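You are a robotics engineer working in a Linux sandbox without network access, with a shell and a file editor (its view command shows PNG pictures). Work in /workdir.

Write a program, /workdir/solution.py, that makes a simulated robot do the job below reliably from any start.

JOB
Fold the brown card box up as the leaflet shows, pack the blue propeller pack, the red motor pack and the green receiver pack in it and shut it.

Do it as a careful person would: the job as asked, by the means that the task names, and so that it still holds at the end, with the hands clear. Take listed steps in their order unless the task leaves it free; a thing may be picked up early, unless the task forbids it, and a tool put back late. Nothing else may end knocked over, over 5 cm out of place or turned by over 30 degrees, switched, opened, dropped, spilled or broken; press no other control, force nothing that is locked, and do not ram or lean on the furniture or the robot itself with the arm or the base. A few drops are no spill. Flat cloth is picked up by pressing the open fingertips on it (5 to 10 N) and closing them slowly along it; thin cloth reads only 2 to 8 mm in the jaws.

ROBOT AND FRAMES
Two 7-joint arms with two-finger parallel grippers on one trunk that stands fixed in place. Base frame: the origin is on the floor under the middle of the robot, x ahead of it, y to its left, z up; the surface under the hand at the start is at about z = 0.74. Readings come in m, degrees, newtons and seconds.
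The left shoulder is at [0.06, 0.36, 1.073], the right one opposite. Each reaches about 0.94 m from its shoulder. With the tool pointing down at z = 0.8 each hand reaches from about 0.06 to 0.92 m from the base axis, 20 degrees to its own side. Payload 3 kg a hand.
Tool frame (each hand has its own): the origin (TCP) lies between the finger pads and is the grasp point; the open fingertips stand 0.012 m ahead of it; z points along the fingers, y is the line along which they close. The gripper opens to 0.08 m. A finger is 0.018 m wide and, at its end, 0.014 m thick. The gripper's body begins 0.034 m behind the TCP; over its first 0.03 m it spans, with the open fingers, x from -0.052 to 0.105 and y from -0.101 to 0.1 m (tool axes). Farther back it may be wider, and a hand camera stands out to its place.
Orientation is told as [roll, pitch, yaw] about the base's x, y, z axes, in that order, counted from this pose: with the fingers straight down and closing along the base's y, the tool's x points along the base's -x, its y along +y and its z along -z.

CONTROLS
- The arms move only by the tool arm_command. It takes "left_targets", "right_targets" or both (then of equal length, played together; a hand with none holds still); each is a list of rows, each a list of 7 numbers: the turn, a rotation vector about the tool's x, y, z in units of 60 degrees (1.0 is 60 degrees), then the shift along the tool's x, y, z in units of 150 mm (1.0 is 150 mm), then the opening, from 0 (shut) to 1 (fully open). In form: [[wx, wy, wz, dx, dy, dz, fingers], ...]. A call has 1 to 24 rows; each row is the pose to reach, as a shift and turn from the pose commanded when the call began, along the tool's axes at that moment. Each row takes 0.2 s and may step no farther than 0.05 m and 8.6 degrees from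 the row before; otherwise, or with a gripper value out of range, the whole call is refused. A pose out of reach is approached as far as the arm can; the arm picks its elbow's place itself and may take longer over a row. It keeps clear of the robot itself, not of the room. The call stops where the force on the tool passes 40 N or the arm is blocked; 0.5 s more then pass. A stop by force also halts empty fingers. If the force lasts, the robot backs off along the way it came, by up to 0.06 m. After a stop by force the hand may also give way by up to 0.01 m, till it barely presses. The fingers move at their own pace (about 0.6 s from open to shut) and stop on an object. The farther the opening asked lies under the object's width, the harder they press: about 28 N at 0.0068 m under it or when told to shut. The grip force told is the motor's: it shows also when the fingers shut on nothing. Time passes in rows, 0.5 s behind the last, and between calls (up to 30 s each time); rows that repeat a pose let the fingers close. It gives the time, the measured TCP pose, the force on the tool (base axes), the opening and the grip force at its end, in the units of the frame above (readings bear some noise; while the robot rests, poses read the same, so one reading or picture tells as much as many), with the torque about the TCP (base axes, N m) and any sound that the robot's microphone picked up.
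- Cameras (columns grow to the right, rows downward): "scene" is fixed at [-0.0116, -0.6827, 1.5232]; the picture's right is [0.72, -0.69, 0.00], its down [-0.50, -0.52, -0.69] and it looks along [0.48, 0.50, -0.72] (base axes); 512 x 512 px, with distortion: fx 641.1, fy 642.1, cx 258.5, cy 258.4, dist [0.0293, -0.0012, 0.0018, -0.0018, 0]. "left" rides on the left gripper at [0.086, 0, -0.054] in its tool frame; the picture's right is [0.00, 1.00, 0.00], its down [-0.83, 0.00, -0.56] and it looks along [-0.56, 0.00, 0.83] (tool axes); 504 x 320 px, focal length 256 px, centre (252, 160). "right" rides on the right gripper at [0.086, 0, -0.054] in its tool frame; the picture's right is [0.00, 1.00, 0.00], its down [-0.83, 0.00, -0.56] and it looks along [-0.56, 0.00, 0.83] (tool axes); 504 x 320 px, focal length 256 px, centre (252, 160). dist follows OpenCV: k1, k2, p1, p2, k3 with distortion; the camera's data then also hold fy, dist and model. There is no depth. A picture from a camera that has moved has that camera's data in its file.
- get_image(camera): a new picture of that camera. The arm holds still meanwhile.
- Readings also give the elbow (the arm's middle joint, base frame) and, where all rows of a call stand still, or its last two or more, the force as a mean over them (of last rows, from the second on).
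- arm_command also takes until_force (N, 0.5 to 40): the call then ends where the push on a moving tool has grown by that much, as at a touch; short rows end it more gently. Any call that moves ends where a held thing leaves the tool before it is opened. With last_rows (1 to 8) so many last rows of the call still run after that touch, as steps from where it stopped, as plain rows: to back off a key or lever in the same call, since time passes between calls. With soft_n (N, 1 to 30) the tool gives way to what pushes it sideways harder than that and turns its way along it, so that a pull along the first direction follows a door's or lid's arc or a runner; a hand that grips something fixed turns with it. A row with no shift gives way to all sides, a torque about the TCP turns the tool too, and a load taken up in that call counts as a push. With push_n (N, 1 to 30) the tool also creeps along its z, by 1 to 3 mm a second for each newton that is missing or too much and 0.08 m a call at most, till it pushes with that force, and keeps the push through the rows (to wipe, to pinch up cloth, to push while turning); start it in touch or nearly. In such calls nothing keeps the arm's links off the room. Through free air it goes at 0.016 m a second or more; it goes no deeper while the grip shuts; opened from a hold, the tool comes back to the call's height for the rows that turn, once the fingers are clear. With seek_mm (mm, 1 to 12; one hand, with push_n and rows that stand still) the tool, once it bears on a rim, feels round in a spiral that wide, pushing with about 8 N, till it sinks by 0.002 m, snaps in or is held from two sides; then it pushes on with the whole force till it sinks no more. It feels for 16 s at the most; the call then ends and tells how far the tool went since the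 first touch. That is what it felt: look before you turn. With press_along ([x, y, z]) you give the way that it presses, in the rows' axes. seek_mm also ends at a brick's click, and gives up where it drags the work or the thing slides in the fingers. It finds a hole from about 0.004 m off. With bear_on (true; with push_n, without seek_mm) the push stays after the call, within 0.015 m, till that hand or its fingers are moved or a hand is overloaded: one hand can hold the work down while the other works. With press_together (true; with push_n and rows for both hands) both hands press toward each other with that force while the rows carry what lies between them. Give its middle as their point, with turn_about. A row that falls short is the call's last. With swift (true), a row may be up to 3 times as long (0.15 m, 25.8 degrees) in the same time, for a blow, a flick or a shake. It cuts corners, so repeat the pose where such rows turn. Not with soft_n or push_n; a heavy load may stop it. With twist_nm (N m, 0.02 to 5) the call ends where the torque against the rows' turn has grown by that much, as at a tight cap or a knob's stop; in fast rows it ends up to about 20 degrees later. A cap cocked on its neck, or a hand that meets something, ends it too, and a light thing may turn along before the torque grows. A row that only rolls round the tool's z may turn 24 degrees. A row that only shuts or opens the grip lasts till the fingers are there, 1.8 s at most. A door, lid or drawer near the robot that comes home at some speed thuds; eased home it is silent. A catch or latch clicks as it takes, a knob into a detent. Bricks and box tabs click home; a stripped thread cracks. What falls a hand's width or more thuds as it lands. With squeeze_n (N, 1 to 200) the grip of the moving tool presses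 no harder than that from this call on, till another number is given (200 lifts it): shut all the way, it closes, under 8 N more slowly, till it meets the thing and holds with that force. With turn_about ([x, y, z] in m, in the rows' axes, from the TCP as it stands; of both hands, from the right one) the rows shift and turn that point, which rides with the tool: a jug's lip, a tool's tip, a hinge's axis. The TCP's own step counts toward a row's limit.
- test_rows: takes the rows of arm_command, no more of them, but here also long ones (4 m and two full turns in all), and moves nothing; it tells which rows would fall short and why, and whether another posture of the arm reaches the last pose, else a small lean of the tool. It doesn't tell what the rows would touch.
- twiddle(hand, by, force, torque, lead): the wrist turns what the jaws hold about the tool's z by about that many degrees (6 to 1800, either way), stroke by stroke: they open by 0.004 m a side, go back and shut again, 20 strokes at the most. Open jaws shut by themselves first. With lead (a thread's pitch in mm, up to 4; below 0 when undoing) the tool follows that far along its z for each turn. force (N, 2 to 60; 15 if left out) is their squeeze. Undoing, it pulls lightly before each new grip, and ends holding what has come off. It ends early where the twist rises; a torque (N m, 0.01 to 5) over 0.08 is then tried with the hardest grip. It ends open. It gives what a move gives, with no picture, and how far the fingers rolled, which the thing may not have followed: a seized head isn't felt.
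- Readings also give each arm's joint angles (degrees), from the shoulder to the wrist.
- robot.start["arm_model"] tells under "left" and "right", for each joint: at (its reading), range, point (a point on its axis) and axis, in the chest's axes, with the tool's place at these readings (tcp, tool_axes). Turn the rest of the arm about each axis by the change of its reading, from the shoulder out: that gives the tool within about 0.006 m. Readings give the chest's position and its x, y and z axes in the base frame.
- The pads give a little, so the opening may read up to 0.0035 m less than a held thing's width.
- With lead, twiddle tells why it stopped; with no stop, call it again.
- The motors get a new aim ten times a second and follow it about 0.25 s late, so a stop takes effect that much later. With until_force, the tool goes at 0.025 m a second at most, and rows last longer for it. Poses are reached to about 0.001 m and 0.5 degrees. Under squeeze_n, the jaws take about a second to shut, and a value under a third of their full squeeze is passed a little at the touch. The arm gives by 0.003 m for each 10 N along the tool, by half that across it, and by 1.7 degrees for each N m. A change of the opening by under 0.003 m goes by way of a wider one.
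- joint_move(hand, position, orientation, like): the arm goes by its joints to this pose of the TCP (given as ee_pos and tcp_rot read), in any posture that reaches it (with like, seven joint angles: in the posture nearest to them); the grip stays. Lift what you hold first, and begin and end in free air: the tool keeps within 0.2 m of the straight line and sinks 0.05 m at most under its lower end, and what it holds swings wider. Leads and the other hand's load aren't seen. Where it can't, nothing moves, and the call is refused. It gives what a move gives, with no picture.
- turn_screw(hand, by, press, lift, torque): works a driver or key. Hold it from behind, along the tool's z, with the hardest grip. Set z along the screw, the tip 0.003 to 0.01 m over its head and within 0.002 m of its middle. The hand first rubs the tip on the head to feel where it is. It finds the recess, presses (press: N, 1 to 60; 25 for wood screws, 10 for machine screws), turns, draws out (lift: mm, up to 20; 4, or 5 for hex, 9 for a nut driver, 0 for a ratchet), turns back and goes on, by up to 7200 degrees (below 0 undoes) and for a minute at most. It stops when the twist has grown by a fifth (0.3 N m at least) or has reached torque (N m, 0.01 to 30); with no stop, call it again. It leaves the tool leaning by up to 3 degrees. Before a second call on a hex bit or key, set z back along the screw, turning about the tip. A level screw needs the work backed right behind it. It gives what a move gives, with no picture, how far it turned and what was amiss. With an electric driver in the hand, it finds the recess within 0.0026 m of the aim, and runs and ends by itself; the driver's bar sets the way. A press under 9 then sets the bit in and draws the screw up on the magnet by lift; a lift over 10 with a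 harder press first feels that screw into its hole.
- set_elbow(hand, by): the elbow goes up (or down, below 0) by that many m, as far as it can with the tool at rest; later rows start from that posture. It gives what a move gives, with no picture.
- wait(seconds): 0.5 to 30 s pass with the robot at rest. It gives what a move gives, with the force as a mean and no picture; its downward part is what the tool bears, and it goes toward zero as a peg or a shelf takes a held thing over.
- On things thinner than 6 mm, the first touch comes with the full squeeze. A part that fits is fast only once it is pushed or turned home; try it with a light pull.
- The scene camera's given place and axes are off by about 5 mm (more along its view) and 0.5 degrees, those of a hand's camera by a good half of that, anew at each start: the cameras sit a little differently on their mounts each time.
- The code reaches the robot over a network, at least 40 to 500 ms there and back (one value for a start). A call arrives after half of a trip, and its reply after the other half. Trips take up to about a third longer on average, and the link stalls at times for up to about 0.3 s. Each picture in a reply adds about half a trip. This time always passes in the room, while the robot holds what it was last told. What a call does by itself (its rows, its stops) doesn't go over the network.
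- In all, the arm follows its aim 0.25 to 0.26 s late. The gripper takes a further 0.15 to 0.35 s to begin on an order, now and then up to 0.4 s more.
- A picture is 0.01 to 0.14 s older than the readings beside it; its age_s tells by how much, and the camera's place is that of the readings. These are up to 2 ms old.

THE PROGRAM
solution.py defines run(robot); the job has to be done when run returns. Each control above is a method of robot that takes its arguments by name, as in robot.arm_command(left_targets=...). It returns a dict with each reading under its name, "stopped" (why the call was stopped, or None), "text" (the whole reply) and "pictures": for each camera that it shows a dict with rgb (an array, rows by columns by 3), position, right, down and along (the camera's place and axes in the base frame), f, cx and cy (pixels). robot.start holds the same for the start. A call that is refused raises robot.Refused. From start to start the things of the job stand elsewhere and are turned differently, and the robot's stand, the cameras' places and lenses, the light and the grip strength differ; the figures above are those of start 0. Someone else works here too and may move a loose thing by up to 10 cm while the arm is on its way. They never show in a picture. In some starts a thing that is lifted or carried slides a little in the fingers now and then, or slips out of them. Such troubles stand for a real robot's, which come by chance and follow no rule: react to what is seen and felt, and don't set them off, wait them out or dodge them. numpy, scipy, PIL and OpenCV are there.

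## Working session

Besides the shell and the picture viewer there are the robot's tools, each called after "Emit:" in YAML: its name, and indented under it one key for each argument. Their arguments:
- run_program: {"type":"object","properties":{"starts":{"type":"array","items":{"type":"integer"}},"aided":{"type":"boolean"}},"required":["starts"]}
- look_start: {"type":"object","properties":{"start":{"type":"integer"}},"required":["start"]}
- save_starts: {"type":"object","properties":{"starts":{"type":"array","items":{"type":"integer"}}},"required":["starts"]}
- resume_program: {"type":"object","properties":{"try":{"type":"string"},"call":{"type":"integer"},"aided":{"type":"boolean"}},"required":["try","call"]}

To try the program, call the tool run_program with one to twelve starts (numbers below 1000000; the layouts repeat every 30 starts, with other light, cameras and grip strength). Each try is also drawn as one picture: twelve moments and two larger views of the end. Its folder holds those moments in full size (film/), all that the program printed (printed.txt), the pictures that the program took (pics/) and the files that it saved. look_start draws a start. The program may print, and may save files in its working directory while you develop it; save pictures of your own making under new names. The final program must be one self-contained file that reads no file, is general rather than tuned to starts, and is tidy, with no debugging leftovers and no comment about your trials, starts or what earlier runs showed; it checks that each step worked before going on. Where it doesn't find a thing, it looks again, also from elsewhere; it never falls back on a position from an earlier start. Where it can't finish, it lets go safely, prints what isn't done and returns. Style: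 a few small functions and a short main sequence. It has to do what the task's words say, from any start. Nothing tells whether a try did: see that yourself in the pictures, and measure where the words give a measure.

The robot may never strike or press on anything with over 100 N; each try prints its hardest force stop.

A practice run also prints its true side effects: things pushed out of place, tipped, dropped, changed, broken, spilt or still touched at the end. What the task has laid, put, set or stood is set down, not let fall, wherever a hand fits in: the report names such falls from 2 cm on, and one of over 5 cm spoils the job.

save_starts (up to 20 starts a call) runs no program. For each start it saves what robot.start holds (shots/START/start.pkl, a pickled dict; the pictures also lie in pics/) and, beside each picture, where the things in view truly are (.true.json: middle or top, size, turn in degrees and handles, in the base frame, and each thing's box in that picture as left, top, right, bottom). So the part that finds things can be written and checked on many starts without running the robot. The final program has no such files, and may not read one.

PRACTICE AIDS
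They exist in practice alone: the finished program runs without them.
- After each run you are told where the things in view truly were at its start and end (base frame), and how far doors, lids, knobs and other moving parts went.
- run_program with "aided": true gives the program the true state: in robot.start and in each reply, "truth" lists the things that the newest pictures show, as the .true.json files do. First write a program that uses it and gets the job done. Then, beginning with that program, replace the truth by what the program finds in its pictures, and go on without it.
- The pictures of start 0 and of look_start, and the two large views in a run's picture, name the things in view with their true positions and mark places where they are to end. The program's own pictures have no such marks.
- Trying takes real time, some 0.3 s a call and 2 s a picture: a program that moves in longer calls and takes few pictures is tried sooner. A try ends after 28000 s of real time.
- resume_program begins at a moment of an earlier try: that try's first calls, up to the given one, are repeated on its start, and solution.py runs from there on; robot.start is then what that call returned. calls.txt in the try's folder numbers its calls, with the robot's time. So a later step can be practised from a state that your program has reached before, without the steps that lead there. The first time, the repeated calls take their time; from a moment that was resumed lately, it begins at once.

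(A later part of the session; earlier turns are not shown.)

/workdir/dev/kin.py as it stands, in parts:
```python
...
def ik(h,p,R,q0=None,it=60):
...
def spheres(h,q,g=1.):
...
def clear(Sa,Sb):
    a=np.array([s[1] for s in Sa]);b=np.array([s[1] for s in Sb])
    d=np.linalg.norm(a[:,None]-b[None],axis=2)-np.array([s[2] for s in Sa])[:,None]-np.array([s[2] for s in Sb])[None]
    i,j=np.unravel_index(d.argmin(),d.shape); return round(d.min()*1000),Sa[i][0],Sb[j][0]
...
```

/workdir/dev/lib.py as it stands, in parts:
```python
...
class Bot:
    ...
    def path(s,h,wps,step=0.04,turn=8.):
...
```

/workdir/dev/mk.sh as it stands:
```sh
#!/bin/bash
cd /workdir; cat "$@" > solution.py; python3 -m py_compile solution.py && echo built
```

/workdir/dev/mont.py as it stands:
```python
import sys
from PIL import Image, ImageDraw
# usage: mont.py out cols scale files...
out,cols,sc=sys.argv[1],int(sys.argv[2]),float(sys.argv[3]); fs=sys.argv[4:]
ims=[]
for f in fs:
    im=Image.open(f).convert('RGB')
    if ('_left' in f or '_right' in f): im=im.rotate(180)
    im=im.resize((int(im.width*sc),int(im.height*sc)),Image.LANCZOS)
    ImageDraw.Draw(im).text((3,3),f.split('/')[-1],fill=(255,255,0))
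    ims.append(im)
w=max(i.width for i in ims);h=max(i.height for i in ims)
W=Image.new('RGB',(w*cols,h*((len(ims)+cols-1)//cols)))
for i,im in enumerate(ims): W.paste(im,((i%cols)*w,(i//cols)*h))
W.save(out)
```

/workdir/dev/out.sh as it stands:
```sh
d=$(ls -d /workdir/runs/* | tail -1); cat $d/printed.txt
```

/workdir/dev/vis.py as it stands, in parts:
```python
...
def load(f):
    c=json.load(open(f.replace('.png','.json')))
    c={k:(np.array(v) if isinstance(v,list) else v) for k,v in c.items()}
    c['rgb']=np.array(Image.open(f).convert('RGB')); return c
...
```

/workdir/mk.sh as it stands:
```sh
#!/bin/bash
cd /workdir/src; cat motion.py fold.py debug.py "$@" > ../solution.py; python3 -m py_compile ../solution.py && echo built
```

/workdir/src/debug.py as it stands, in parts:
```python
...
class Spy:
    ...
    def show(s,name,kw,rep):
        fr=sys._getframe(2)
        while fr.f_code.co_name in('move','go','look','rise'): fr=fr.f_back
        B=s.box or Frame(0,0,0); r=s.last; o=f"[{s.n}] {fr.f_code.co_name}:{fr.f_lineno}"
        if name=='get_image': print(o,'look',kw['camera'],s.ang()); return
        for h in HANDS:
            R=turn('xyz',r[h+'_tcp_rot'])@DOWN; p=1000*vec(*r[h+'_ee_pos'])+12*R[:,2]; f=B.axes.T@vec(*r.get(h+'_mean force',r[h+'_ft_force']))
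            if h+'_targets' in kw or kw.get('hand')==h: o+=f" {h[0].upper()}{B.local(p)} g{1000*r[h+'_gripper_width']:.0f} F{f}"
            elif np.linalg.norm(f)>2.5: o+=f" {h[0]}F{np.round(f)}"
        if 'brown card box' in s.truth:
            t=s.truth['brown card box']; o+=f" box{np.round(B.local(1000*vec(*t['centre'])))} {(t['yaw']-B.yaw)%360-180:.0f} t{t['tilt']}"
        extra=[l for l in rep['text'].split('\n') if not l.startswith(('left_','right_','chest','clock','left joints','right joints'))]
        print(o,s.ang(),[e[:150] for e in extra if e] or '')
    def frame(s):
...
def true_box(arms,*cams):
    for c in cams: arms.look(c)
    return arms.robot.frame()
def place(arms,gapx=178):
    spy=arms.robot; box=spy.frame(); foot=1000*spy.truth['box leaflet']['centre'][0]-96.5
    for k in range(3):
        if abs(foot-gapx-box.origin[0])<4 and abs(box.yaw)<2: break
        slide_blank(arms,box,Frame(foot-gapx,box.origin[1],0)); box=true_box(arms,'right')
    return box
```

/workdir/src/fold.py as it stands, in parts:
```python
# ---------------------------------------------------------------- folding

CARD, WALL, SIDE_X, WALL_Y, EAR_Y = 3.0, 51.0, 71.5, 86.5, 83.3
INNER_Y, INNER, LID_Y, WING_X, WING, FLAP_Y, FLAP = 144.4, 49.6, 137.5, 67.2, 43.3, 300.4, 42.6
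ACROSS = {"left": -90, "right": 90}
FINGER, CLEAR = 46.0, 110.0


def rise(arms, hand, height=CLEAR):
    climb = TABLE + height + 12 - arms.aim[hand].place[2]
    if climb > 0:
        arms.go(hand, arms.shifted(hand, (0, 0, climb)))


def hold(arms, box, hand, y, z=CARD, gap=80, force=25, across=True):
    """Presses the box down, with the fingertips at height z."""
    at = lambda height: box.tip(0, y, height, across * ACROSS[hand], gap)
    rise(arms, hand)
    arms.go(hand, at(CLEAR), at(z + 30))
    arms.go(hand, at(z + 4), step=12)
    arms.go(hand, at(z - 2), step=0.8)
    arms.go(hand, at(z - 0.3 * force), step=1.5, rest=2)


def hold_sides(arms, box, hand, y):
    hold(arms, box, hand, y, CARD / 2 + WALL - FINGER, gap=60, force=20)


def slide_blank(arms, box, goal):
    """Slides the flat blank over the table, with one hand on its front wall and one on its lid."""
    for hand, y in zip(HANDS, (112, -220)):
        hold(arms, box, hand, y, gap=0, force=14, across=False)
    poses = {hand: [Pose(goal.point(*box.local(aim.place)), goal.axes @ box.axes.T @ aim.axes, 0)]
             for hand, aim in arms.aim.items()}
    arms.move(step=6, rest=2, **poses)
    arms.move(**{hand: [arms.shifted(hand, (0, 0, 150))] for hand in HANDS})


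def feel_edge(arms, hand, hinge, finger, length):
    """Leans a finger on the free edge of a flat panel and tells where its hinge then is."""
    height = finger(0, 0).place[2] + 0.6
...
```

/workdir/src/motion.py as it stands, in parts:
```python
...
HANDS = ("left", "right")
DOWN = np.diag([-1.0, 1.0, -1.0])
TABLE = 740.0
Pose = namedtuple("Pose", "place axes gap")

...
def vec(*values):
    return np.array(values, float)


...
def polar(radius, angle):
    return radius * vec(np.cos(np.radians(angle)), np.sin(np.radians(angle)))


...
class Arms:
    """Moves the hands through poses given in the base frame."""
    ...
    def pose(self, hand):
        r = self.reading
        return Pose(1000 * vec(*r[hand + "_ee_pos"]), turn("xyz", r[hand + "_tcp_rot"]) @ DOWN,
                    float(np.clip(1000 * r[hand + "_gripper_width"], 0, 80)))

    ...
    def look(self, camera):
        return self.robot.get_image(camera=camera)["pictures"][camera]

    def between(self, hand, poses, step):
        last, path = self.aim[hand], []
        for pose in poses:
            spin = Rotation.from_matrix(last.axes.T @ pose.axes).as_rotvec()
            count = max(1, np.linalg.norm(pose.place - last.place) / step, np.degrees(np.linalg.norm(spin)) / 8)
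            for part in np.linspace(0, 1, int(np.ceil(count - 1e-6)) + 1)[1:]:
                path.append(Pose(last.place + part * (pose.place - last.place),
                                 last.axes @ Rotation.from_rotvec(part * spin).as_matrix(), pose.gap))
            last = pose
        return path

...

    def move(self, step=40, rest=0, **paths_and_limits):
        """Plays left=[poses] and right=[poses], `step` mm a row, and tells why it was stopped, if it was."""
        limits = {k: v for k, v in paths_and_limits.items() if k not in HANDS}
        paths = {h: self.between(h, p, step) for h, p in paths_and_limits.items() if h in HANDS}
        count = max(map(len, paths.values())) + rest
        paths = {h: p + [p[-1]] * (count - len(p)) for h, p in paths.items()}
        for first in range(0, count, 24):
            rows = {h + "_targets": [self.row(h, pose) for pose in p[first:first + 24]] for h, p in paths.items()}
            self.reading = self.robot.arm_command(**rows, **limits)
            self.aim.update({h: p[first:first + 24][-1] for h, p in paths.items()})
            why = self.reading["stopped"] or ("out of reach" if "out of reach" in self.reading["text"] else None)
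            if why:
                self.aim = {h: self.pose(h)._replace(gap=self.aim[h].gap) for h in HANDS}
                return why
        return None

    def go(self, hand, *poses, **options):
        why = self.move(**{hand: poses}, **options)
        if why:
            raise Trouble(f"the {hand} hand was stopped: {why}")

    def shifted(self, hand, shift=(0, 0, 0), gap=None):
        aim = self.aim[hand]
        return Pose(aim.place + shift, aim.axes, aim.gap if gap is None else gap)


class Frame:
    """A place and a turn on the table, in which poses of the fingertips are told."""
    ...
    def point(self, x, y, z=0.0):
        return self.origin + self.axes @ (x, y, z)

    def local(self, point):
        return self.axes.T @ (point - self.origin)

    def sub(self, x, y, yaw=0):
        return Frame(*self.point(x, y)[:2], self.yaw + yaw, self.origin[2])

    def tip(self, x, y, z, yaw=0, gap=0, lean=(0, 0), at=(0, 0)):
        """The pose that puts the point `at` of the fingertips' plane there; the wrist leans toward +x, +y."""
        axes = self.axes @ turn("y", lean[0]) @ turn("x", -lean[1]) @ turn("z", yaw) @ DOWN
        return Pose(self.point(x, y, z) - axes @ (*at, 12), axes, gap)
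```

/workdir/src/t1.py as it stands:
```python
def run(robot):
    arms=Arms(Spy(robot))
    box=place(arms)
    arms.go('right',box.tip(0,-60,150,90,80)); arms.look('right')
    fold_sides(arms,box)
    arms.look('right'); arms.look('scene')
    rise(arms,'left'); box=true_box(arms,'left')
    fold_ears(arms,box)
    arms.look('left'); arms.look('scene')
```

```bash
cd /workdir/src; python3 - <<'E'
s=open('motion.py').read()
s=s.replace('Pose = namedtuple("Pose", "place axes gap")','Pose = namedtuple("Pose", "place axes gap pace", defaults=[40.0])')
s=s.replace("def between(self, hand, poses, step):","def between(self, hand, poses):")
s=s.replace("np.linalg.norm(pose.place - last.place) / step,","np.linalg.norm(pose.place - last.place) / pose.pace,")
s=s.replace("def move(self, step=40, rest=0, **paths_and_limits):","def move(self, rest=0, **paths_and_limits):")
s=s.replace("`step` mm a row,","each at its pace in mm a row,")
s=s.replace("self.between(h, p, step)","self.between(h, p)")
s=s.replace('''    def shifted(self, hand, shift=(0, 0, 0), gap=None):
        aim = self.aim[hand]
        return Pose(aim.place + shift, aim.axes, aim.gap if gap is None else gap)''','''    def shifted(self, hand, shift=(0, 0, 0), gap=None, pace=40):
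        aim = self.aim[hand]
        return Pose(aim.place + shift, aim.axes, aim.gap if gap is None else gap, pace)

    def above(self, hand, height=CLEAR):
        """The pose straight over the present one with the fingertips at least that high."""
        return self.shifted(hand, (0, 0, max(0, TABLE + height + 12 - self.aim[hand].place[2])))''')
s=s.replace("TABLE = 740.0","TABLE, CLEAR = 740.0, 90.0")
s=s.replace("lean=(0, 0), at=(0, 0)):","lean=(0, 0), at=(0, 0), pace=40):").replace("axes @ (*at, 12), axes, gap)","axes @ (*at, 12), axes, gap, pace)")
open('motion.py','w').write(s)
open('fold.py','w').write('''
# ---------------------------------------------------------------- folding

CARD, WALL, SIDE_X, WALL_Y, EAR_Y = 3.0, 51.0, 71.5, 86.5, 83.3
INNER_Y, INNER, LID_Y, WING_X, WING, FLAP_Y, FLAP = 144.4, 49.6, 137.5, 67.2, 43.3, 300.4, 42.6
ACROSS = {"left": -90, "right": 90}
AWAY = {"left": 1, "right": -1}
FINGER, GIVE = 46.0, 0.3


def descent(at, z, force):
    """Poses that come down on something at height z and press on it; `at` makes a pose of a height and a pace."""
    return [at(CLEAR, 40), at(z + 25, 40), at(z + 4, 11), at(z - 1, 1), at(z - GIVE * force, 2)]


def hold(arms, box, hand, y, z=CARD, gap=80, force=25):
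    """Presses the box down, with the fingertips at height z and the wrist leaning away from the other hand."""
    def at(height, pace):
        return box.tip(0, y, height + 1.5, ACROSS[hand], gap, (0, 10 * AWAY[hand]), pace=pace)

    arms.go(hand, arms.above(hand), *descent(at, z, force), rest=2)


def hold_sides(arms, box, hand, y):
    hold(arms, box, hand, y, CARD / 2 + WALL - FINGER + 3.5, gap=60, force=20)


def push_blank(arms, box, goal):
    """Pushes the flat blank toward `goal` by its edges, with one finger at each end."""
    paths = {}
    for hand, x, y in (("left", SIDE_X + 9, 158), ("right", 69, -325)):
        side = np.sign(goal.local(box.point(0, y))[0])
        lean = (15 * (hand == "right" and side < 0), 0)
        start = [box.tip(side * (x + 9), y + 5 * AWAY[hand], z + lean[0] / 6.5, lean=lean, pace=pace)
                 for z, pace in ((60, 40), (20, 40), (5, 8), (1.5, 2))]
        paths[hand] = [arms.above(hand), *start]
        paths[hand + " end"] = goal.tip(side * x, y, 1.5 + lean[0] / 6.5, lean=lean, pace=8)
    arms.move(**{hand: paths[hand] for hand in HANDS})
    arms.move(**{hand: [paths[hand + " end"]] for hand in HANDS})
    arms.move(**{hand: [arms.above(hand, 150)] for hand in HANDS})


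def crack(arms, hinge, yaw, length):
    """Starts a fold: one finger pins the card at the crease while the other squeezes and lifts the free edge.

    Tells the hinge's frame as the jaws felt it.
    """
    def jaws(outer, lean, gap, pace=40):
        return hinge.tip(outer[0], 0, outer[1], yaw, gap, (lean, 0), (0, -np.sign(yaw) * gap / 2), pace)

    arms.go("right", arms.above("right"),
            *descent(lambda z, pace: jaws((length + 8, z), 1.5, length + 21, pace), 0.5, 22))
    arms.go("right", jaws((length - 3, -6), 2, length), rest=4)
    felt = arms.pose("right")
    hinge = hinge.sub(hinge.local(felt.place + 12 * felt.axes[:, 2])[0] + felt.gap / 2 - length, 0)
    arc = []
    for angle in np.linspace(0, 40, 11)[1:]:
        edge = polar(length, angle)
        lean = np.degrees(np.arctan2(edge[1] - 3.5, edge[0] + 16))
        arc.append(jaws(polar(length - 3, angle) + (0, 3 * np.sin(np.radians(angle)) - 5.5), -lean - 1, length))
    arms.go("right", *arc, rest=1)
    return hinge


def crease(arms, hinge, yaw, length, angle):
    """Folds a flat panel over to `angle` with the right hand and lets it spring back."""
    def pad(x, z, pace=40):
        return hinge.tip(x, 0, z, yaw, 50, at=(0, -np.sign(yaw) * 25), pace=pace)

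    def pushing(tilt, pace=8):
        along = polar(length - 1.2, tilt) - (0, 10.8) if tilt < 90 else polar(length - 12, tilt)
        return pad(*along + polar(CARD / 2, tilt - 90) + (0, CARD / 2), pace)

    hinge = crack(arms, hinge, yaw, length)
    arms.go("right", arms.shifted("right", hinge.axes @ (5, 0, 9), length + 8), pad(length + 4, 22, 8), pad(length + 4, 7, 8))
    for part in np.array_split(np.linspace(20, angle, 20), 5):
        arms.go("right", *[pushing(tilt) for tilt in part], rest=2)
    arms.go("right", pad(12, length - 8, 12), pad(12, CLEAR))


def fold_sides(arms, box):
    hold(arms, box, "left", 177)
    for side in (1, -1):
        crease(arms, box.sub(side * SIDE_X, 50, 90 - 90 * side), 90 * side, WALL, 155)


def fold_ear(arms, box, hand, side, end):
    """Sweeps one ear round with the shut fingers until it nearly lies against its side wall."""
    def behind(angle, z=35, pace=40):
        along, facing = polar(1, 90 + angle), polar(1, angle)
        x, y = (SIDE_X, EAR_Y) + 40 * along + (CARD / 2 + np.abs(facing) @ (14, 9)) * facing
        return box.tip(side * x, end * y, z, ACROSS[hand], pace=pace)

    arms.go(hand, arms.above(hand, 80), behind(-22, 80), behind(-22, pace=20))
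    arms.go(hand, *[behind(angle) for angle in np.linspace(-8, 166, 18)], rest=2)
    arms.go(hand, *[behind(angle) for angle in np.linspace(145, 75, 4)], behind(75, 80))


def fold_ears(arms, box):
    for holder, hand, end in (("left", "right", -1), ("right", "left", 1)):
        arms.go(hand, arms.above(hand), box.tip(0, end * 170, CLEAR, ACROSS[hand]))
        hold_sides(arms, box, holder, -end * 55)
        for side in (1, -1):
            fold_ear(arms, box, hand, side, end)
''')
s=open('debug.py').read()
a=s.index('def place(')
s=s[:a]+'''def true_packs(spy):
    out=[]
    for n,(l,w) in (('blue propeller pack',(84,34)),('red motor pack',(44,40)),('green receiver pack',(58,34))):
        if n in spy.truth:
            p=spy.truth[n]; f=Frame(*1000*vec(*p['centre'][:2]),p['yaw']); out+=[f.point(i*l/2,j*w/2) for i in(-1,0,1) for j in(-1,0,1)]
    return np.array(out)
def place(arms,gapx=178):
    spy=arms.robot; box=spy.frame(); foot=1000*spy.truth['box leaflet']['centre'][0]-96.5
    C=true_packs(spy); C=C[np.abs(C[:,0]-(foot-gapx))<110]
    goal=Frame(foot-gapx,min(box.origin[1],C[:,1].min()-232),0); print('goal',goal.origin)
    for k in range(4):
        if max(abs(goal.local(box.point(0,y))[0]) for y in(158,-325))<7 and goal.local(box.origin)[1]<8: break
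        push_blank(arms,box,goal); box=true_box(arms,'right','left')
    return box
'''
open('debug.py','w').write(s)
open('t1.py','w').write('''def run(robot):
    arms=Arms(Spy(robot))
    box=place(arms)
    arms.go('right',box.tip(0,-60,150,90,80))
    fold_sides(arms,box)
    arms.look('right'); arms.look('scene')
    arms.go('left',arms.above('left')); box=true_box(arms,'left')
    fold_ears(arms,box)
    arms.look('left'); arms.look('scene')
''')
E
cd ..; ./mk.sh t1.py
```

```text
built
```

Emit:
run_program:
  starts: [2]
  aided: true

```text
start 2: the program crashed; ended at 59 s after 24 calls; force stops 1, the hardest at 40 N; side effects: spares box inner is still touched; picture: runs/045_start2/film.png
truly, at the start (base frame, m): brown card box middle [0.43, 0.003, 0.741], turned 156.0 degrees; blue propeller pack middle [0.381, 0.242, 0.749], turned 68.0 degrees; brown card box inside top [0.429, 0.001, 0.743], turned 156.0 degrees; red motor pack middle [0.475, 0.25, 0.75], turned -87.0 degrees; green receiver pack middle [0.629, 0.213, 0.748], turned -129.0 degrees; brown card box left side middle [0.519, -0.036, 0.741], turned to -0.0 degrees (shut 90.0, open 0.0); brown card box left front ear middle [0.564, 0.067, 0.741], turned to -0.0 degrees (shut 90.0, open 0.0); brown card box front wall middle [0.475, 0.105, 0.741], turned to -0.0 degrees (shut 90.0, open 0.0); box leaflet middle [0.699, -0.07, 0.873], turned -90.0 degrees; brown card box left back ear middle [0.474, -0.139, 0.741], turned to 0.0 degrees (shut 90.0, open 0.0); brown card box back wall middle [0.385, -0.1, 0.741], turned to -0.0 degrees (shut 90.0, open 0.0); brown card box wall top middle [0.486, 0.132, 0.741], turned to -0.0 degrees (shut 90.0, open 0.0);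 brown card box right side middle [0.341, 0.042, 0.741], turned to -0.0 degrees (shut 90.0, open 0.0); brown card box inner wall middle [0.498, 0.158, 0.741], turned to -0.0 degrees (shut 90.0, open 0.0); brown card box right front ear middle [0.386, 0.145, 0.741], turned to -0.0 degrees (shut 90.0, open 0.0); brown card box right back ear middle [0.296, -0.061, 0.741], turned to 0.0 degrees (shut 90.0, open 0.0)
truly, at the end (base frame, m): brown card box middle [0.423, 0.002, 0.741], turned 158.0 degrees; blue propeller pack middle [0.381, 0.242, 0.749], turned 68.0 degrees; brown card box inside top [0.422, 0.0, 0.743], turned 158.0 degrees; red motor pack middle [0.475, 0.25, 0.75], turned -87.0 degrees; green receiver pack middle [0.629, 0.213, 0.748], turned -129.0 degrees; brown card box inner wall middle [0.487, 0.159, 0.741], turned to 0.1 degrees (shut 90.0, open 0.0); brown card box wall top middle [0.476, 0.133, 0.742], turned to -0.1 degrees (shut 90.0, open 0.0); brown card box front wall middle [0.465, 0.106, 0.742], turned to 0.0 degrees (shut 90.0, open 0.0); brown card box left side middle [0.513, -0.035, 0.742], turned to 0.0 degrees (shut 90.0, open 0.0); brown card box left front ear middle [0.555, 0.07, 0.742], turned to 0.0 degrees (shut 90.0, open 0.0); brown card box right front ear middle [0.375, 0.143, 0.742], turned to 0.0 degrees (shut 90.0, open 0.0); brown card box left back ear middle [0.47, -0.138, 0.742], turned to 0.0 degrees (shut 90.0, open 0.0); box leaflet middle [0.699, -0.07, 0.873], turned -90.0 degrees; brown card box back wall middle [0.38, -0.102, 0.741], turned to 0.0 degrees (shut 90.0, open 0.0); brown card box right side middle [0.333, 0.038, 0.742], turned to 0.0 degrees (shut 90.0, open 0.0); brown card box left lid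 wing middle [0.419, -0.237, 0.742], turned to 0.0 degrees (shut 90.0, open 0.0)
truly, parts that move: brown card box left side turns from 90 (shut) to 0 (open) degrees: -0 at the start, -0 to -0 on the way, 0 at the end; brown card box left front ear turns from 90 (shut) to 0 (open) degrees: -0 at the start, -0 to -0 on the way, 0 at the end; brown card box front wall turns from 90 (shut) to 0 (open) degrees: -0 at the start, -0 to -0 on the way, 0 at the end; brown card box left back ear turns from 90 (shut) to 0 (open) degrees: 0 at the start, 0 to 0 on the way, 0 at the end; brown card box back wall turns from 90 (shut) to 0 (open) degrees: -0 at the start, -0 to -0 on the way, 0 at the end; brown card box wall top turns from 90 (shut) to 0 (open) degrees: -0 at the start, -0.1 to -0 on the way, -0.1 at the end; brown card box right side turns from 90 (shut) to 0 (open) degrees: -0 at the start, -0 to -0 on the way, 0 at the end; brown card box inner wall turns from 90 (shut) to 0 (open) degrees: -0 at the start, -0 to 0.1 on the way, 0.1 at the end
 1.  -0.2] box[-0.  0.  2.] -0 t0  ['right hand out of reach, approached as far as the arm can: row 6 (row 6: joint 4 at its end (1 is at the shoulder); short by 0.037 m and 5.0 degrees)']
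[17] push_blank:158 L[ 29.2 143.4   3.2] g0 F[-0.1 -0.2  4.5] R[  72.9 -359.8    2.6] g0 F[-1.2  0.6  2.3] box[-2. -2.  2.] 1 t0  
[18] push_blank:159 L[ 30.  143.3 148.2] g0 F[ 1.  -0.  -0.6] R[  74.9 -361.6  145.3] g0 F[ 0.8 -0.1 -0.4] box[-2. -2.  2.] 1 t0  
[19] true_box:271 look right 
[20] true_box:271 look left 
frame [422.    1.1 740. ] -22.2
[21] run:290 R[  1.8 -60.1 148.8] g80 F[ 0.6 -0.1  0.2] box[ 0. -0.  2.] 0 t0  
[22] hold:140 L[  2.1 177.3   4.7] g80 F[-1.1 -2.4  2.4] box[ 0. -0.  2.] 0 t0  
[23] hold:140 L[  2.  177.4   4.3] g80 F[-7.1 -1.7 21.3] box[ 0. -0.  2.] 0 t0  
[24] crack:170 R[91.8 50.5 59.9] g72 F[0.4 0.3 0.2] box[1. 1. 2.] 0 t0  ['right hand out of reach, approached as far as the arm can: row 7 (row 7: the arm would meet the other arm; short by 0.031 m and 0.0 degrees)', 'the left forearm leant on something, up to 13 N', 'stops so far: 1, the hardest at 40 N', 'stopped in row 8 (left hand): the force on the tool passed its limit at 40 N (the readings are from after the stop); the commanded pose is now the mea']
Traceback (most recent call last):
  File "solution.py", line 291, in run
    fold_sides(arms,box)
    ~~~~~~~~~~^^^^^^^^^^
  File "solution.py", line 203, in fold_sides
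    crease(arms, box.sub(side * SIDE_X, 50, 90 - 90 * side), 90 * side, WALL, 155)
    ~~~~~~^^^^^^^^^^^^^^^^^^^^^^^^^^^^^^^^^^^^^^^^^^^^^^^^^^^^^^^^^^^^^^^^^^^^^^^^
  File "solution.py", line 193, in crease
    hinge = crack(arms, hinge, yaw, length)
  File "solution.py", line 170, in crack
    arms.go("right", arms.above("right"),
    ~~~~~~~^^^^^^^^^^^^^^^^^^^^^^^^^^^^^^
  File "solution.py", line 89, in go
    raise Trouble(f"the {hand} hand was stopped: {why}")
<run_path>.Trouble: the right hand was stopped: stopped in row 8 (left hand): the force on the tool passed its limit at 40 N (the readings are from after the stop); the commanded pose is now the measured one
```

```bash
cd /workdir; dev/out.sh | cut -c1-230
```

```text
frame [429.8   2.7 740. ] -23.6
goal [424.5 -35.3 740. ]
[1] push_blank:157 L[ 90.3 163.1  58.2] g0 F[-0.5  0.1  0.2] R[ -65.3 -300.5   75.8] g0 F[ 0.5  0.6 -0.5] box[0. 0. 1.] -0 t0  ['right hand out of reach, approached as far as the arm can: row 12 (row 12: joint 4 at its end (1 is a
[2] push_blank:158 L[ 20.2 140.2   4.5] g0 F[ 0.6 -0.1  0.2] R[  77.6 -363.6    4.8] g0 F[-0.1  0.5  0.6] box[0. 0. 1.] -0 t0  
[3] push_blank:159 L[ 19.5 140.6 150.1] g0 F[ 0.3 -0.3 -0.6] R[  78.9 -363.5  150.4] g0 F[-0.1  0.1  0.7] box[0. 0. 1.] -0 t0  
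[4] true_box:271 look right 
[5] true_box:271 look left 
frame [429.7   2.8 740. ] -23.8
[6] push_blank:157 L[ 89.3 162.9  22.8] g0 F[ 0.1  0.2 -0.2] R[ -39.8 -338.8   84.7] g0 F[ 0.2 -0.7  0.2] box[0. 0. 1.] -0 t0  ['right hand out of reach, approached as far as the arm can: row 5 (row 5: joint 4 at its end (1 is at 
[7] push_blank:158 L[ 21.  139.9   3.3] g0 F[-0.8  0.5  5.5] R[  77.9 -361.7    3.1] g0 F[ 0.4  0.2 -0.3] box[-2. -2.  2.] 1 t0  
[8] push_blank:159 L[ 19.8 140.8 148.7] g0 F[ 0.2 -0.2 -0.1] R[  79.3 -360.   149.2] g0 F[-0.1 -0.3 -0.3] box[-2. -2.  2.] 1 t0  
[9] true_box:271 look right 
[10] true_box:271 look left 
frame [427.4   2.4 740. ] -23.4
[11] push_blank:157 L[ 89.4 163.   20.5] g0 F[ 0.2 -0.4 -0.2] R[ -42.7 -335.9   81.7] g0 F[-0.4  0.   0.8] box[-0. -1.  2.] 0 t0  ['right hand out of reach, approached as far as the arm can: row 5 (row 5: joint 4 at its end (1 is 
[12] push_blank:158 L[ 24.5 140.9   3.3] g0 F[1.2 0.2 5.4] R[  78.3 -362.2    3.9] g0 F[-0.5 -0.6  0.8] box[-3. -2.  2.] 0 t0  
[13] push_blank:159 L[ 21.1 141.5 147.2] g0 F[ 0.7 -0.4 -0.6] R[  78.2 -362.4  151. ] g0 F[ 1.   0.3 -0.5] box[-3. -2.  2.] 0 t0  
[14] true_box:271 look right 
[15] true_box:271 look left 
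frame [424.3   1.8 740. ] -22.5
[16] push_blank:157 L[ 87.6 162.7  11.5] g0 F[-0.1 -0.4 -0.2] R[ -43.1 -336.    81.5] g0 F[-0.3  1.  -0.2] box[-0.  0.  2.] -0 t0  ['right hand out of reach, approached as far as the arm can: row 6 (row 6: joint 4 at its end (1 is
[17] push_blank:158 L[ 29.2 143.4   3.2] g0 F[-0.1 -0.2  4.5] R[  72.9 -359.8    2.6] g0 F[-1.2  0.6  2.3] box[-2. -2.  2.] 1 t0  
[18] push_blank:159 L[ 30.  143.3 148.2] g0 F[ 1.  -0.  -0.6] R[  74.9 -361.6  145.3] g0 F[ 0.8 -0.1 -0.4] box[-2. -2.  2.] 1 t0  
[19] true_box:271 look right 
[20] true_box:271 look left 
frame [422.    1.1 740. ] -22.2
[21] run:290 R[  1.8 -60.1 148.8] g80 F[ 0.6 -0.1  0.2] box[ 0. -0.  2.] 0 t0  
[22] hold:140 L[  2.1 177.3   4.7] g80 F[-1.1 -2.4  2.4] box[ 0. -0.  2.] 0 t0  
[23] hold:140 L[  2.  177.4   4.3] g80 F[-7.1 -1.7 21.3] box[ 0. -0.  2.] 0 t0  
[24] crack:170 R[91.8 50.5 59.9] g72 F[0.4 0.3 0.2] box[1. 1. 2.] 0 t0  ['right hand out of reach, approached as far as the arm can: row 7 (row 7: the arm would meet the other arm; short by 0.031 m and 0.0 degrees)', 'the left for
Traceback (most recent call last):
  File "solution.py", line 291, in run
    fold_sides(arms,box)
    ~~~~~~~~~~^^^^^^^^^^
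  File "solution.py", line 203, in fold_sides
    crease(arms, box.sub(side * SIDE_X, 50, 90 - 90 * side), 90 * side, WALL, 155)
    ~~~~~~^^^^^^^^^^^^^^^^^^^^^^^^^^^^^^^^^^^^^^^^^^^^^^^^^^^^^^^^^^^^^^^^^^^^^^^^
  File "solution.py", line 193, in crease
    hinge = crack(arms, hinge, yaw, length)
  File "solution.py", line 170, in crack
    arms.go("right", arms.above("right"),
    ~~~~~~~^^^^^^^^^^^^^^^^^^^^^^^^^^^^^^
  File "solution.py", line 89, in go
    raise Trouble(f"the {hand} hand was stopped: {why}")
<run_path>.Trouble: the right hand was stopped: stopped in row 8 (left hand): the force on the tool passed its limit at 40 N (the readings are from after the stop); the commanded pose is now the measured one
```

```bash
cd /workdir; tail -3 runs/045_start2/calls.txt | cut -c1-400; ls runs/045_start2/film; python3 -c "
import pickle; m=pickle.load(open('shots/0/start.pkl','rb'))['arm_model']
for h in m:
  print(h)
  for k,v in (m[h].items() if isinstance(m[h],dict) else []): print('  ',k,v)
"; python3 dev/mont.py /tmp/a.png 2 1.2 $(ls runs/045_start2/film/*.png | tail -3 | head -2) $(ls runs/044_start0/film/*.png | tail -3 | head -2)
```

```text
22 52.2 s arm_command
23 54.5 s arm_command
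24 59.2 s arm_command
00_0s.png
01_10s.png
02_10s.png
03_20s.png
04_30s.png
05_39s.png
06_39s.png
07_47s.png
08_52s.png
09_59s.png
10_59s.png
11_59s.png
left
   at [8.44, -10.32, 6.54, 142.19, 1.58, 48.08, 13.84]
   range [[-164.0, 164.0], [-99.0, 99.0], [-164.0, 164.0], [6.0, 174.0], [-164.0, 164.0], [-33.0, 179.0], [-209.0, 119.0]]
   point [[0.06, 0.36, 0.0], [0.06, 0.36, 0.0], [0.004, 0.3683, 0.3109], [0.0824, 0.3472, 0.3256], [0.4128, 0.2635, 0.1304], [0.4128, 0.2635, 0.1304], [0.4982, 0.2425, 0.0234]]
   axis [[0.0, 0.0, -1.0], [0.1468, 0.9892, 0.0], [0.1773, -0.0263, -0.9838], [0.2567, 0.9663, 0.0204], [-0.7225, 0.1778, 0.6681], [0.2389, 0.971, -0.0001], [0.0, 0.0001, 1.0]]
   slides [False, False, False, False, False, False, False]
   tcp [0.4982, 0.2425, -0.0766]
   tool_axes [[-1.0, -0.0004, 0.0001], [-0.0004, 1.0, -0.0001], [0.0, -0.0001, -1.0]]
right
   at [14.94, -5.89, 5.4, 127.45, 0.65, 58.41, 19.95]
   range [[-164.0, 164.0], [-99.0, 99.0], [-164.0, 164.0], [6.0, 174.0], [-164.0, 164.0], [-33.0, 179.0], [-209.0, 119.0]]
   point [[0.06, -0.36, 0.0], [0.06, -0.36, 0.0], [0.0287, -0.3684, 0.3143], [0.1056, -0.3398, 0.3228], [0.4533, -0.2124, 0.1919], [0.4533, -0.2124, 0.1919], [0.536, -0.1824, 0.0848]]
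   axis [[0.0, 0.0, 1.0], [-0.2578, 0.9662, 0.0], [-0.0991, -0.0264, 0.9947], [-0.3471, 0.9378, -0.0096], [0.8006, 0.2909, -0.5239], [-0.3415, 0.9399, 0.0], [-0.0001, 0.0, -1.0]]
   slides [False, False, False, False, False, False, False]
   tcp [0.536, -0.1824, -0.0152]
   tool_axes [[-1.0, -0.0004, 0.0001], [-0.0004, 1.0, 0.0], [-0.0001, 0.0, -1.0]]
```

View /tmp/a.png

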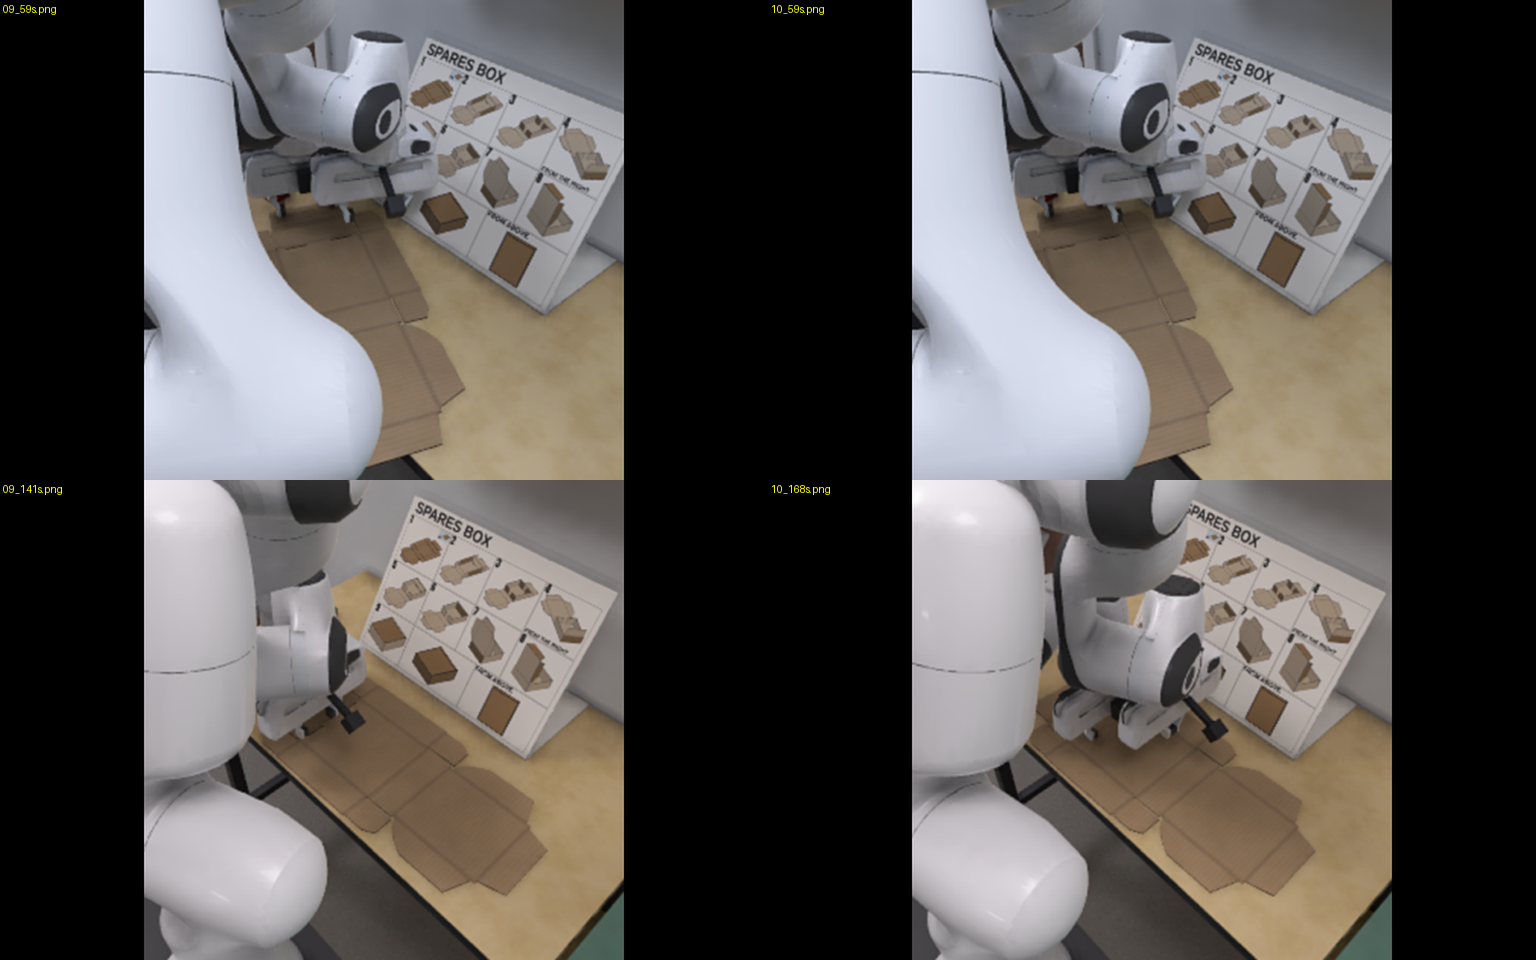

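```bash
cd /workdir; cat > /tmp/c.py <<'E'
import sys; sys.path[:0]=['dev','src']
from kin import *
from motion import *
def C(B,l,r):
    S=[]
    for h,p in(('left',l),('right',r)):
        q,e=ik(h,p.place/1000,p.axes,it=200); S.append(spheres(h,q,p.gap/80)); print('   ',h,q.round(),round(e,4),end='')
    print(clear(*S))
B=Frame(429.3,-165.4,1.4)
print('A limit'); C(B,B.tip(0,60,3,-90,60),B.tip(-28.6,-77.9,35.7,90))
print('A ok'); C(B,B.tip(0,60,3,-90,60),B.tip(44,-49,35.7,90))
print('C ok'); 
for x,z in((88,3),(11,19),(-88,3),(-11,19),(-46,40),(-57,110)): C(B,B.tip(0,177,3,-90,80),B.tip(x,60,z,90,80))
B=Frame(422,1.1,-22.2)
print('B limit'); C(B,B.tip(2,177,4,-90,80,(0,10)),B.tip(91.8,50.5,59.9,90,72))
print('B ok'); C(B,B.tip(2,177,4,-90,80,(0,10)),B.tip(91.8,50.5,90,90,72))
E
python3 /tmp/c.py; grep -h "joint" runs/0[0-4]*/printed.txt | head -20
```

```text
A limit
    left [ 45.  39.   6. 115.  -8.  27. -31.] 0.0    right [ 14.  12.   3. 161.  -5.   7. -69.] 0.0(45, 'l6', 'l6')
A ok
    left [ 45.  39.   6. 115.  -8.  27. -31.] 0.0    right [ 13.  18.   5. 147.  -6.  14. -67.] 0.0(-1, 'l7', 'l6')
C ok
    left [ 37.  30.   5. 134.  -8.  17. -39.] 0.0    right [ 23.  32.   5. 130.  -9.  19. -56.] 0.0(1, 'l6', 'l6')
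    left [ 37.  30.   5. 134.  -8.  17. -39.] 0.0    right [ 27.  23.   5. 144.  -9.  14. -51.] 0.0(19, 'l6', 'l6')
    left [ 37.  30.   5. 134.  -8.  17. -39.] 0.0    right [ 40.  20.   1. 157.  -5.   3. -46.] 0.0(43, 'hand', 'l7')
    left [ 37.  30.   5. 134.  -8.  17. -39.] 0.0    right [ 29.  21.   5. 147.  -9.  12. -50.] 0.0(19, 'l6', 'l6')
    left [ 37.  30.   5. 134.  -8.  17. -39.] 0.0    right [ 29.  15.   7. 153.  -8.  12. -47.] 0.0(30, 'l6', 'l7')
    left [ 37.  30.   5. 134.  -8.  17. -39.] 0.0    right [ 29.   0.  10. 156.  -0.  23. -52.] 0.0(35, 'l6', 'l7')
B limit
    left [   5.   28.   17.  140.    9.   14. -101.] 0.0    right [ 31.  32.   8. 116.  -8.  32. -24.] 0.0(72, 'l7', 'hand')
B ok
    left [   5.   28.   17.  140.    9.   14. -101.] 0.0    right [ 30.  28.   9. 117.  -7.  36. -24.] 0.0(73, 'l7', 'hand')
left_joint angles: [8.4, -10.3, 6.5, 142.2, 1.6, 48.1, 13.8]
right_joint angles: [13.3, -12.4, 10.9, 149.8, -13.6, 24.5, 35.6]
right joints allow a turn about the tool's z of: [140.0, -260.0]
chest axes: [[1.0, 0.0, 0.0], [0.0, 1.0, -0.0001], [0.0, 0.0001, 1.0]] dict_keys(['stopped', 'text', 'clock', 'left_ee_pos', 'left_tcp_rot', 'left_ft_force', 'left_wrist_torque', 'left_gripper_width', 'left_gripper_force', 'left_joint angles', 'left_elbow', 'right_ee_pos', 'right_tcp_rot', 'right_ft_force', 'right_wrist_torque', 'right_gripper_width', 'right_gripper_force', 'right_joint angles', 'right_elbow', "right joints allow a turn about the tool's z of", 'chest position', 'chest axes', 'truth', 'pictures']) dict_keys([])
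left_joint angles: [8.4, -10.3, 6.5, 142.2, 1.6, 48.0, 13.7]
right_joint angles: [15.7, 13.8, 9.2, 113.4, 6.6, 71.4, 21.8]
right joints allow a turn about the tool's z of: [100.0, -270.0]
left_joint angles: [27.1, -5.3, 14.2, 144.7, 1.8, 40.6, -50.4]
right_joint angles: [31.9, -9.5, 5.6, 149.5, 1.3, 39.4, -53.6]
left joints allow a turn about the tool's z of: [160.0, -170.0]
right joints allow a turn about the tool's z of: [180.0, -160.0]
left_joint angles: [24.0, 44.1, 19.1, 112.6, -7.2, 15.5, -43.9]
right_joint angles: [25.6, 17.9, -5.1, 166.6, -18.0, -4.4, 36.5]
left joints allow a turn about the tool's z of: [200.0, -210.0]
left_joint angles: [25.3, 47.3, 27.9, 105.2, -23.8, 38.5, -110.8]
right_joint angles: [109.3, 15.6, -57.4, 166.4, 69.0, 14.0, -17.6]
right joints allow a turn about the tool's z of: [0.0, -120.0]
{'stopped': None, 'text': 'right hand would fall short: row 1, 2, 3, 4, 5, 6, 8, 9 (row 1: joint 2, 4 at its end (1 is at the shoulder); short by 0.072 m and 0.0 degrees; another posture of the arm reaches the last pose)', 'right hand would fall short': 'row 1, 2, 3, 4, 5, 6, 8, 9 (row 1: joint 2, 4 at its end (1 is at the shoulder); short by 0.072 m and 0.0 degrees; another posture of the arm reaches the last pose)', 'truth': [{'name': 'brown card box', 'centre': [0.48, -0.162, 0.741], 'size': [0.143, 0.173, 0.003], 'yaw': -178.0, 'tilt': 0, 'foot_top_z': [0.74, 0.743]}, {'name': 'blue propeller pack', 'centre': [0.34, 0.184, 0.749], 'size': [0.084, 0.034, 0.018], 'yaw': -122.0, 'tilt': 0, 'foot_top_z': [0.74, 0.758]}, {'name': 'brown card box inside', 'top': [0.48, -0.164, 0.743], 'size': [0.116, 0.136], 'yaw': -178.0}, {'name': 'red motor pack', 'centre': [0.422, 0.145, 0.75], 'size': [0.044, 0.04, 0.02], 'yaw': 77.0, 'tilt': 0, 'foot_top_z': [0.74, 0.76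]}, {'name': 'green receiver pack', 'centre': [0.606, 0.153, 0.748], 'size': [0.058, 0.034, 0.017], 'yaw': 20.0, 'tilt': 0, 'foot_top_z': [0.74, 0.757]}, {'name': 'box leaflet', 'centre': [0.699, -0.17, 0.873], 'size': [0.42, 0.193, 0.265], 'yaw': -90.0, 'tilt': 0, 'foot_top_z': [0.74, 1.005]}, {'name': 'brown card box left side', 'centre': [0.577, -0.159, 0.741], 'moves': 'turns', 'axis': [0.04, -1.0, 0.0], 'pivot': [0.551, -0.16, 0.741], 'now': -0.0, 'shut_open': [90.0, 0.0]}, {'name': 'brown card box left back ear', 'centre': [0.581, -0.27, 0.741], 'handles': [[0.571, -0.293, 0.741]], 'moves': 'turns', 'axis': [-1.0, -0.04, 0.0], 'pivot': [0.58, -0.242, 0.741], 'now': 0.0, 'shut_open': [90.0, 0.0]}, {'name': 'brown card box back wall', 'centre': [0.484, -0.274, 0.741], 'moves': 'turns', 'axis': [-1.0, -0.04, 0.0], 'pivot': [0.483, -0.249, 0.741], 'now': -0.0, 'shut_open': [90.0, 0.0]}, {'name': 'brown card box left front ear', 'centre': [0.573, -0.046, 0.741], 'handles': [[0.561, -0.024, 0.741]], 'moves': 'turns', 'axis': [1.0, 0.04, 0.0], 'pivot': [0.574, -0.076, 0.741], 'now': -0.0, 'shut_open': [90.0, 0.0]}, {'name': 'brown card box inner wall', 'centre': [0.473, 0.007, 0.741], 'handles': [[0.473, 0.024, 0.741]], 'moves': 'turns', 'axis': [1.0, 0.04, 0.0], 'pivot': [0.474, -0.018, 0.741], 'now': 0.0, 'shut_open': [90.0, 0.0]}, {'name': 'brown card box front wall', 'centre': [0.476, -0.05, 0.741], 'moves': 'turns', 'axis': [1.0, 0.04, 0.0], 'pivot': [0.477, -0.076, 0.741], 'now': -0.0, 'shut_open': [90.0, 0.0]}, {'name': 'brown card box right side', 'centre': [0.383, -0.166, 0.741], 'moves': 'turns', 'axis': [-0.04, 1.0, 0.0], 'pivot': [0.408, -0.165, 0.741], 'now': -0.0, 'shut_open': [90.0, 0.0]}, {'name': 'brown card box wall top', 'centre': [0.475, -0.021, 0.741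], 'moves': 'turns', 'axis': [1.0, 0.04, 0.0], 'pivot': [0.475, -0.025, 0.741], 'now': -0.0, 'shut_open': [90.0, 0.0]}, {'name': 'brown card box right back ear', 'centre': [0.387, -0.277, 0.741], 'handles': [[0.392, -0.299, 0.741]], 'moves': 'turns', 'axis': [-1.0, -0.04, 0.0], 'pivot': [0.385, -0.249, 0.741], 'now': 0.0, 'shut_open': [90.0, 0.0]}, {'name': 'brown card box left lid wing', 'centre': [0.575, -0.382, 0.741], 'handles': [[0.59, -0.393, 0.741]], 'moves': 'turns', 'axis': [0.04, -1.0, 0.0], 'pivot': [0.555, -0.379, 0.741], 'now': 0.0, 'shut_open': [90.0, 0.0]}], 'pictures': {}}
0.36 -0.25 0 0 | right hand would fall short: row 1, 2, 3, 4, 5, 6, 8, 9 (row 1: joint 2, 4 at its end (1 is at the shoulder); short by 0.072 m and 0.0 degrees; another posture of the arm reaches the last pose) | right hand would fall short: row 1, 2, 3, 4 (row 1: joint 2, 4 at its end (1 is at the shoulder); short by 0.072 m and 0.0 degrees; another posture of the arm reaches the last pose)
0.36 -0.25 18 0 | right hand would fall short: row 1, 2, 3, 4, 5, 6, 8, 9 (row 1: joint 2, 4 at its end (1 is at the shoulder); short by 0.072 m and 0.0 degrees; another posture of the arm reaches the last pose) | right hand would fall short: row 1, 2, 3, 4 (row 1: joint 2, 4 at its end (1 is at the shoulder); short by 0.072 m and 0.0 degrees; another posture of the arm reaches the last pose)
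```

```bash
cd /workdir/src; python3 - <<'E'
s=open('debug.py').read()
s=s.replace("        if name=='get_image':","        open('joints.txt','a').write(repr((s.n,r['left_joint angles'],r['right_joint angles'],'meet the other' in rep['text'],'leant' in rep['text']))+'\\n')\n        if name=='get_image':")
open('debug.py','w').write(s)
open('t2.py','w').write('''def run(robot):
    arms=Arms(Spy(robot))
    for bx,by in((424,-30),(360,-230),(460,-170)):
        box=Frame(bx,by,0,TABLE+110); arms.robot.box=box
        for ly,lean in((177,10),(55,0)):
            arms.move(right=[box.tip(0,ly-260,20,90,60)],left=[box.tip(0,ly,0,-90,80,(0,lean))])
            for x,z,l in((88,0,(0,0)),(88,60,(0,0)),(0,30,(0,0)),(-88,0,(0,0)),(-88,60,(0,0)),(-70,20,(28,0)),(70,20,(-28,0))):
                if bx==460 and x==88: x=60
                print('case',bx,by,ly,x,z,l)
                if arms.move(right=[box.tip(x,ly-230,z,90,60,l)]): continue
                arms.move(right=[box.tip(x,ly-170,z,90,60,l,pace=30),box.tip(x,ly-70,z,90,60,l,pace=10)])
                arms.move(right=[box.tip(x,ly-230,z,90,60,l)])
''')
E
cd ..; ./mk.sh t2.py
```

```text
built
```

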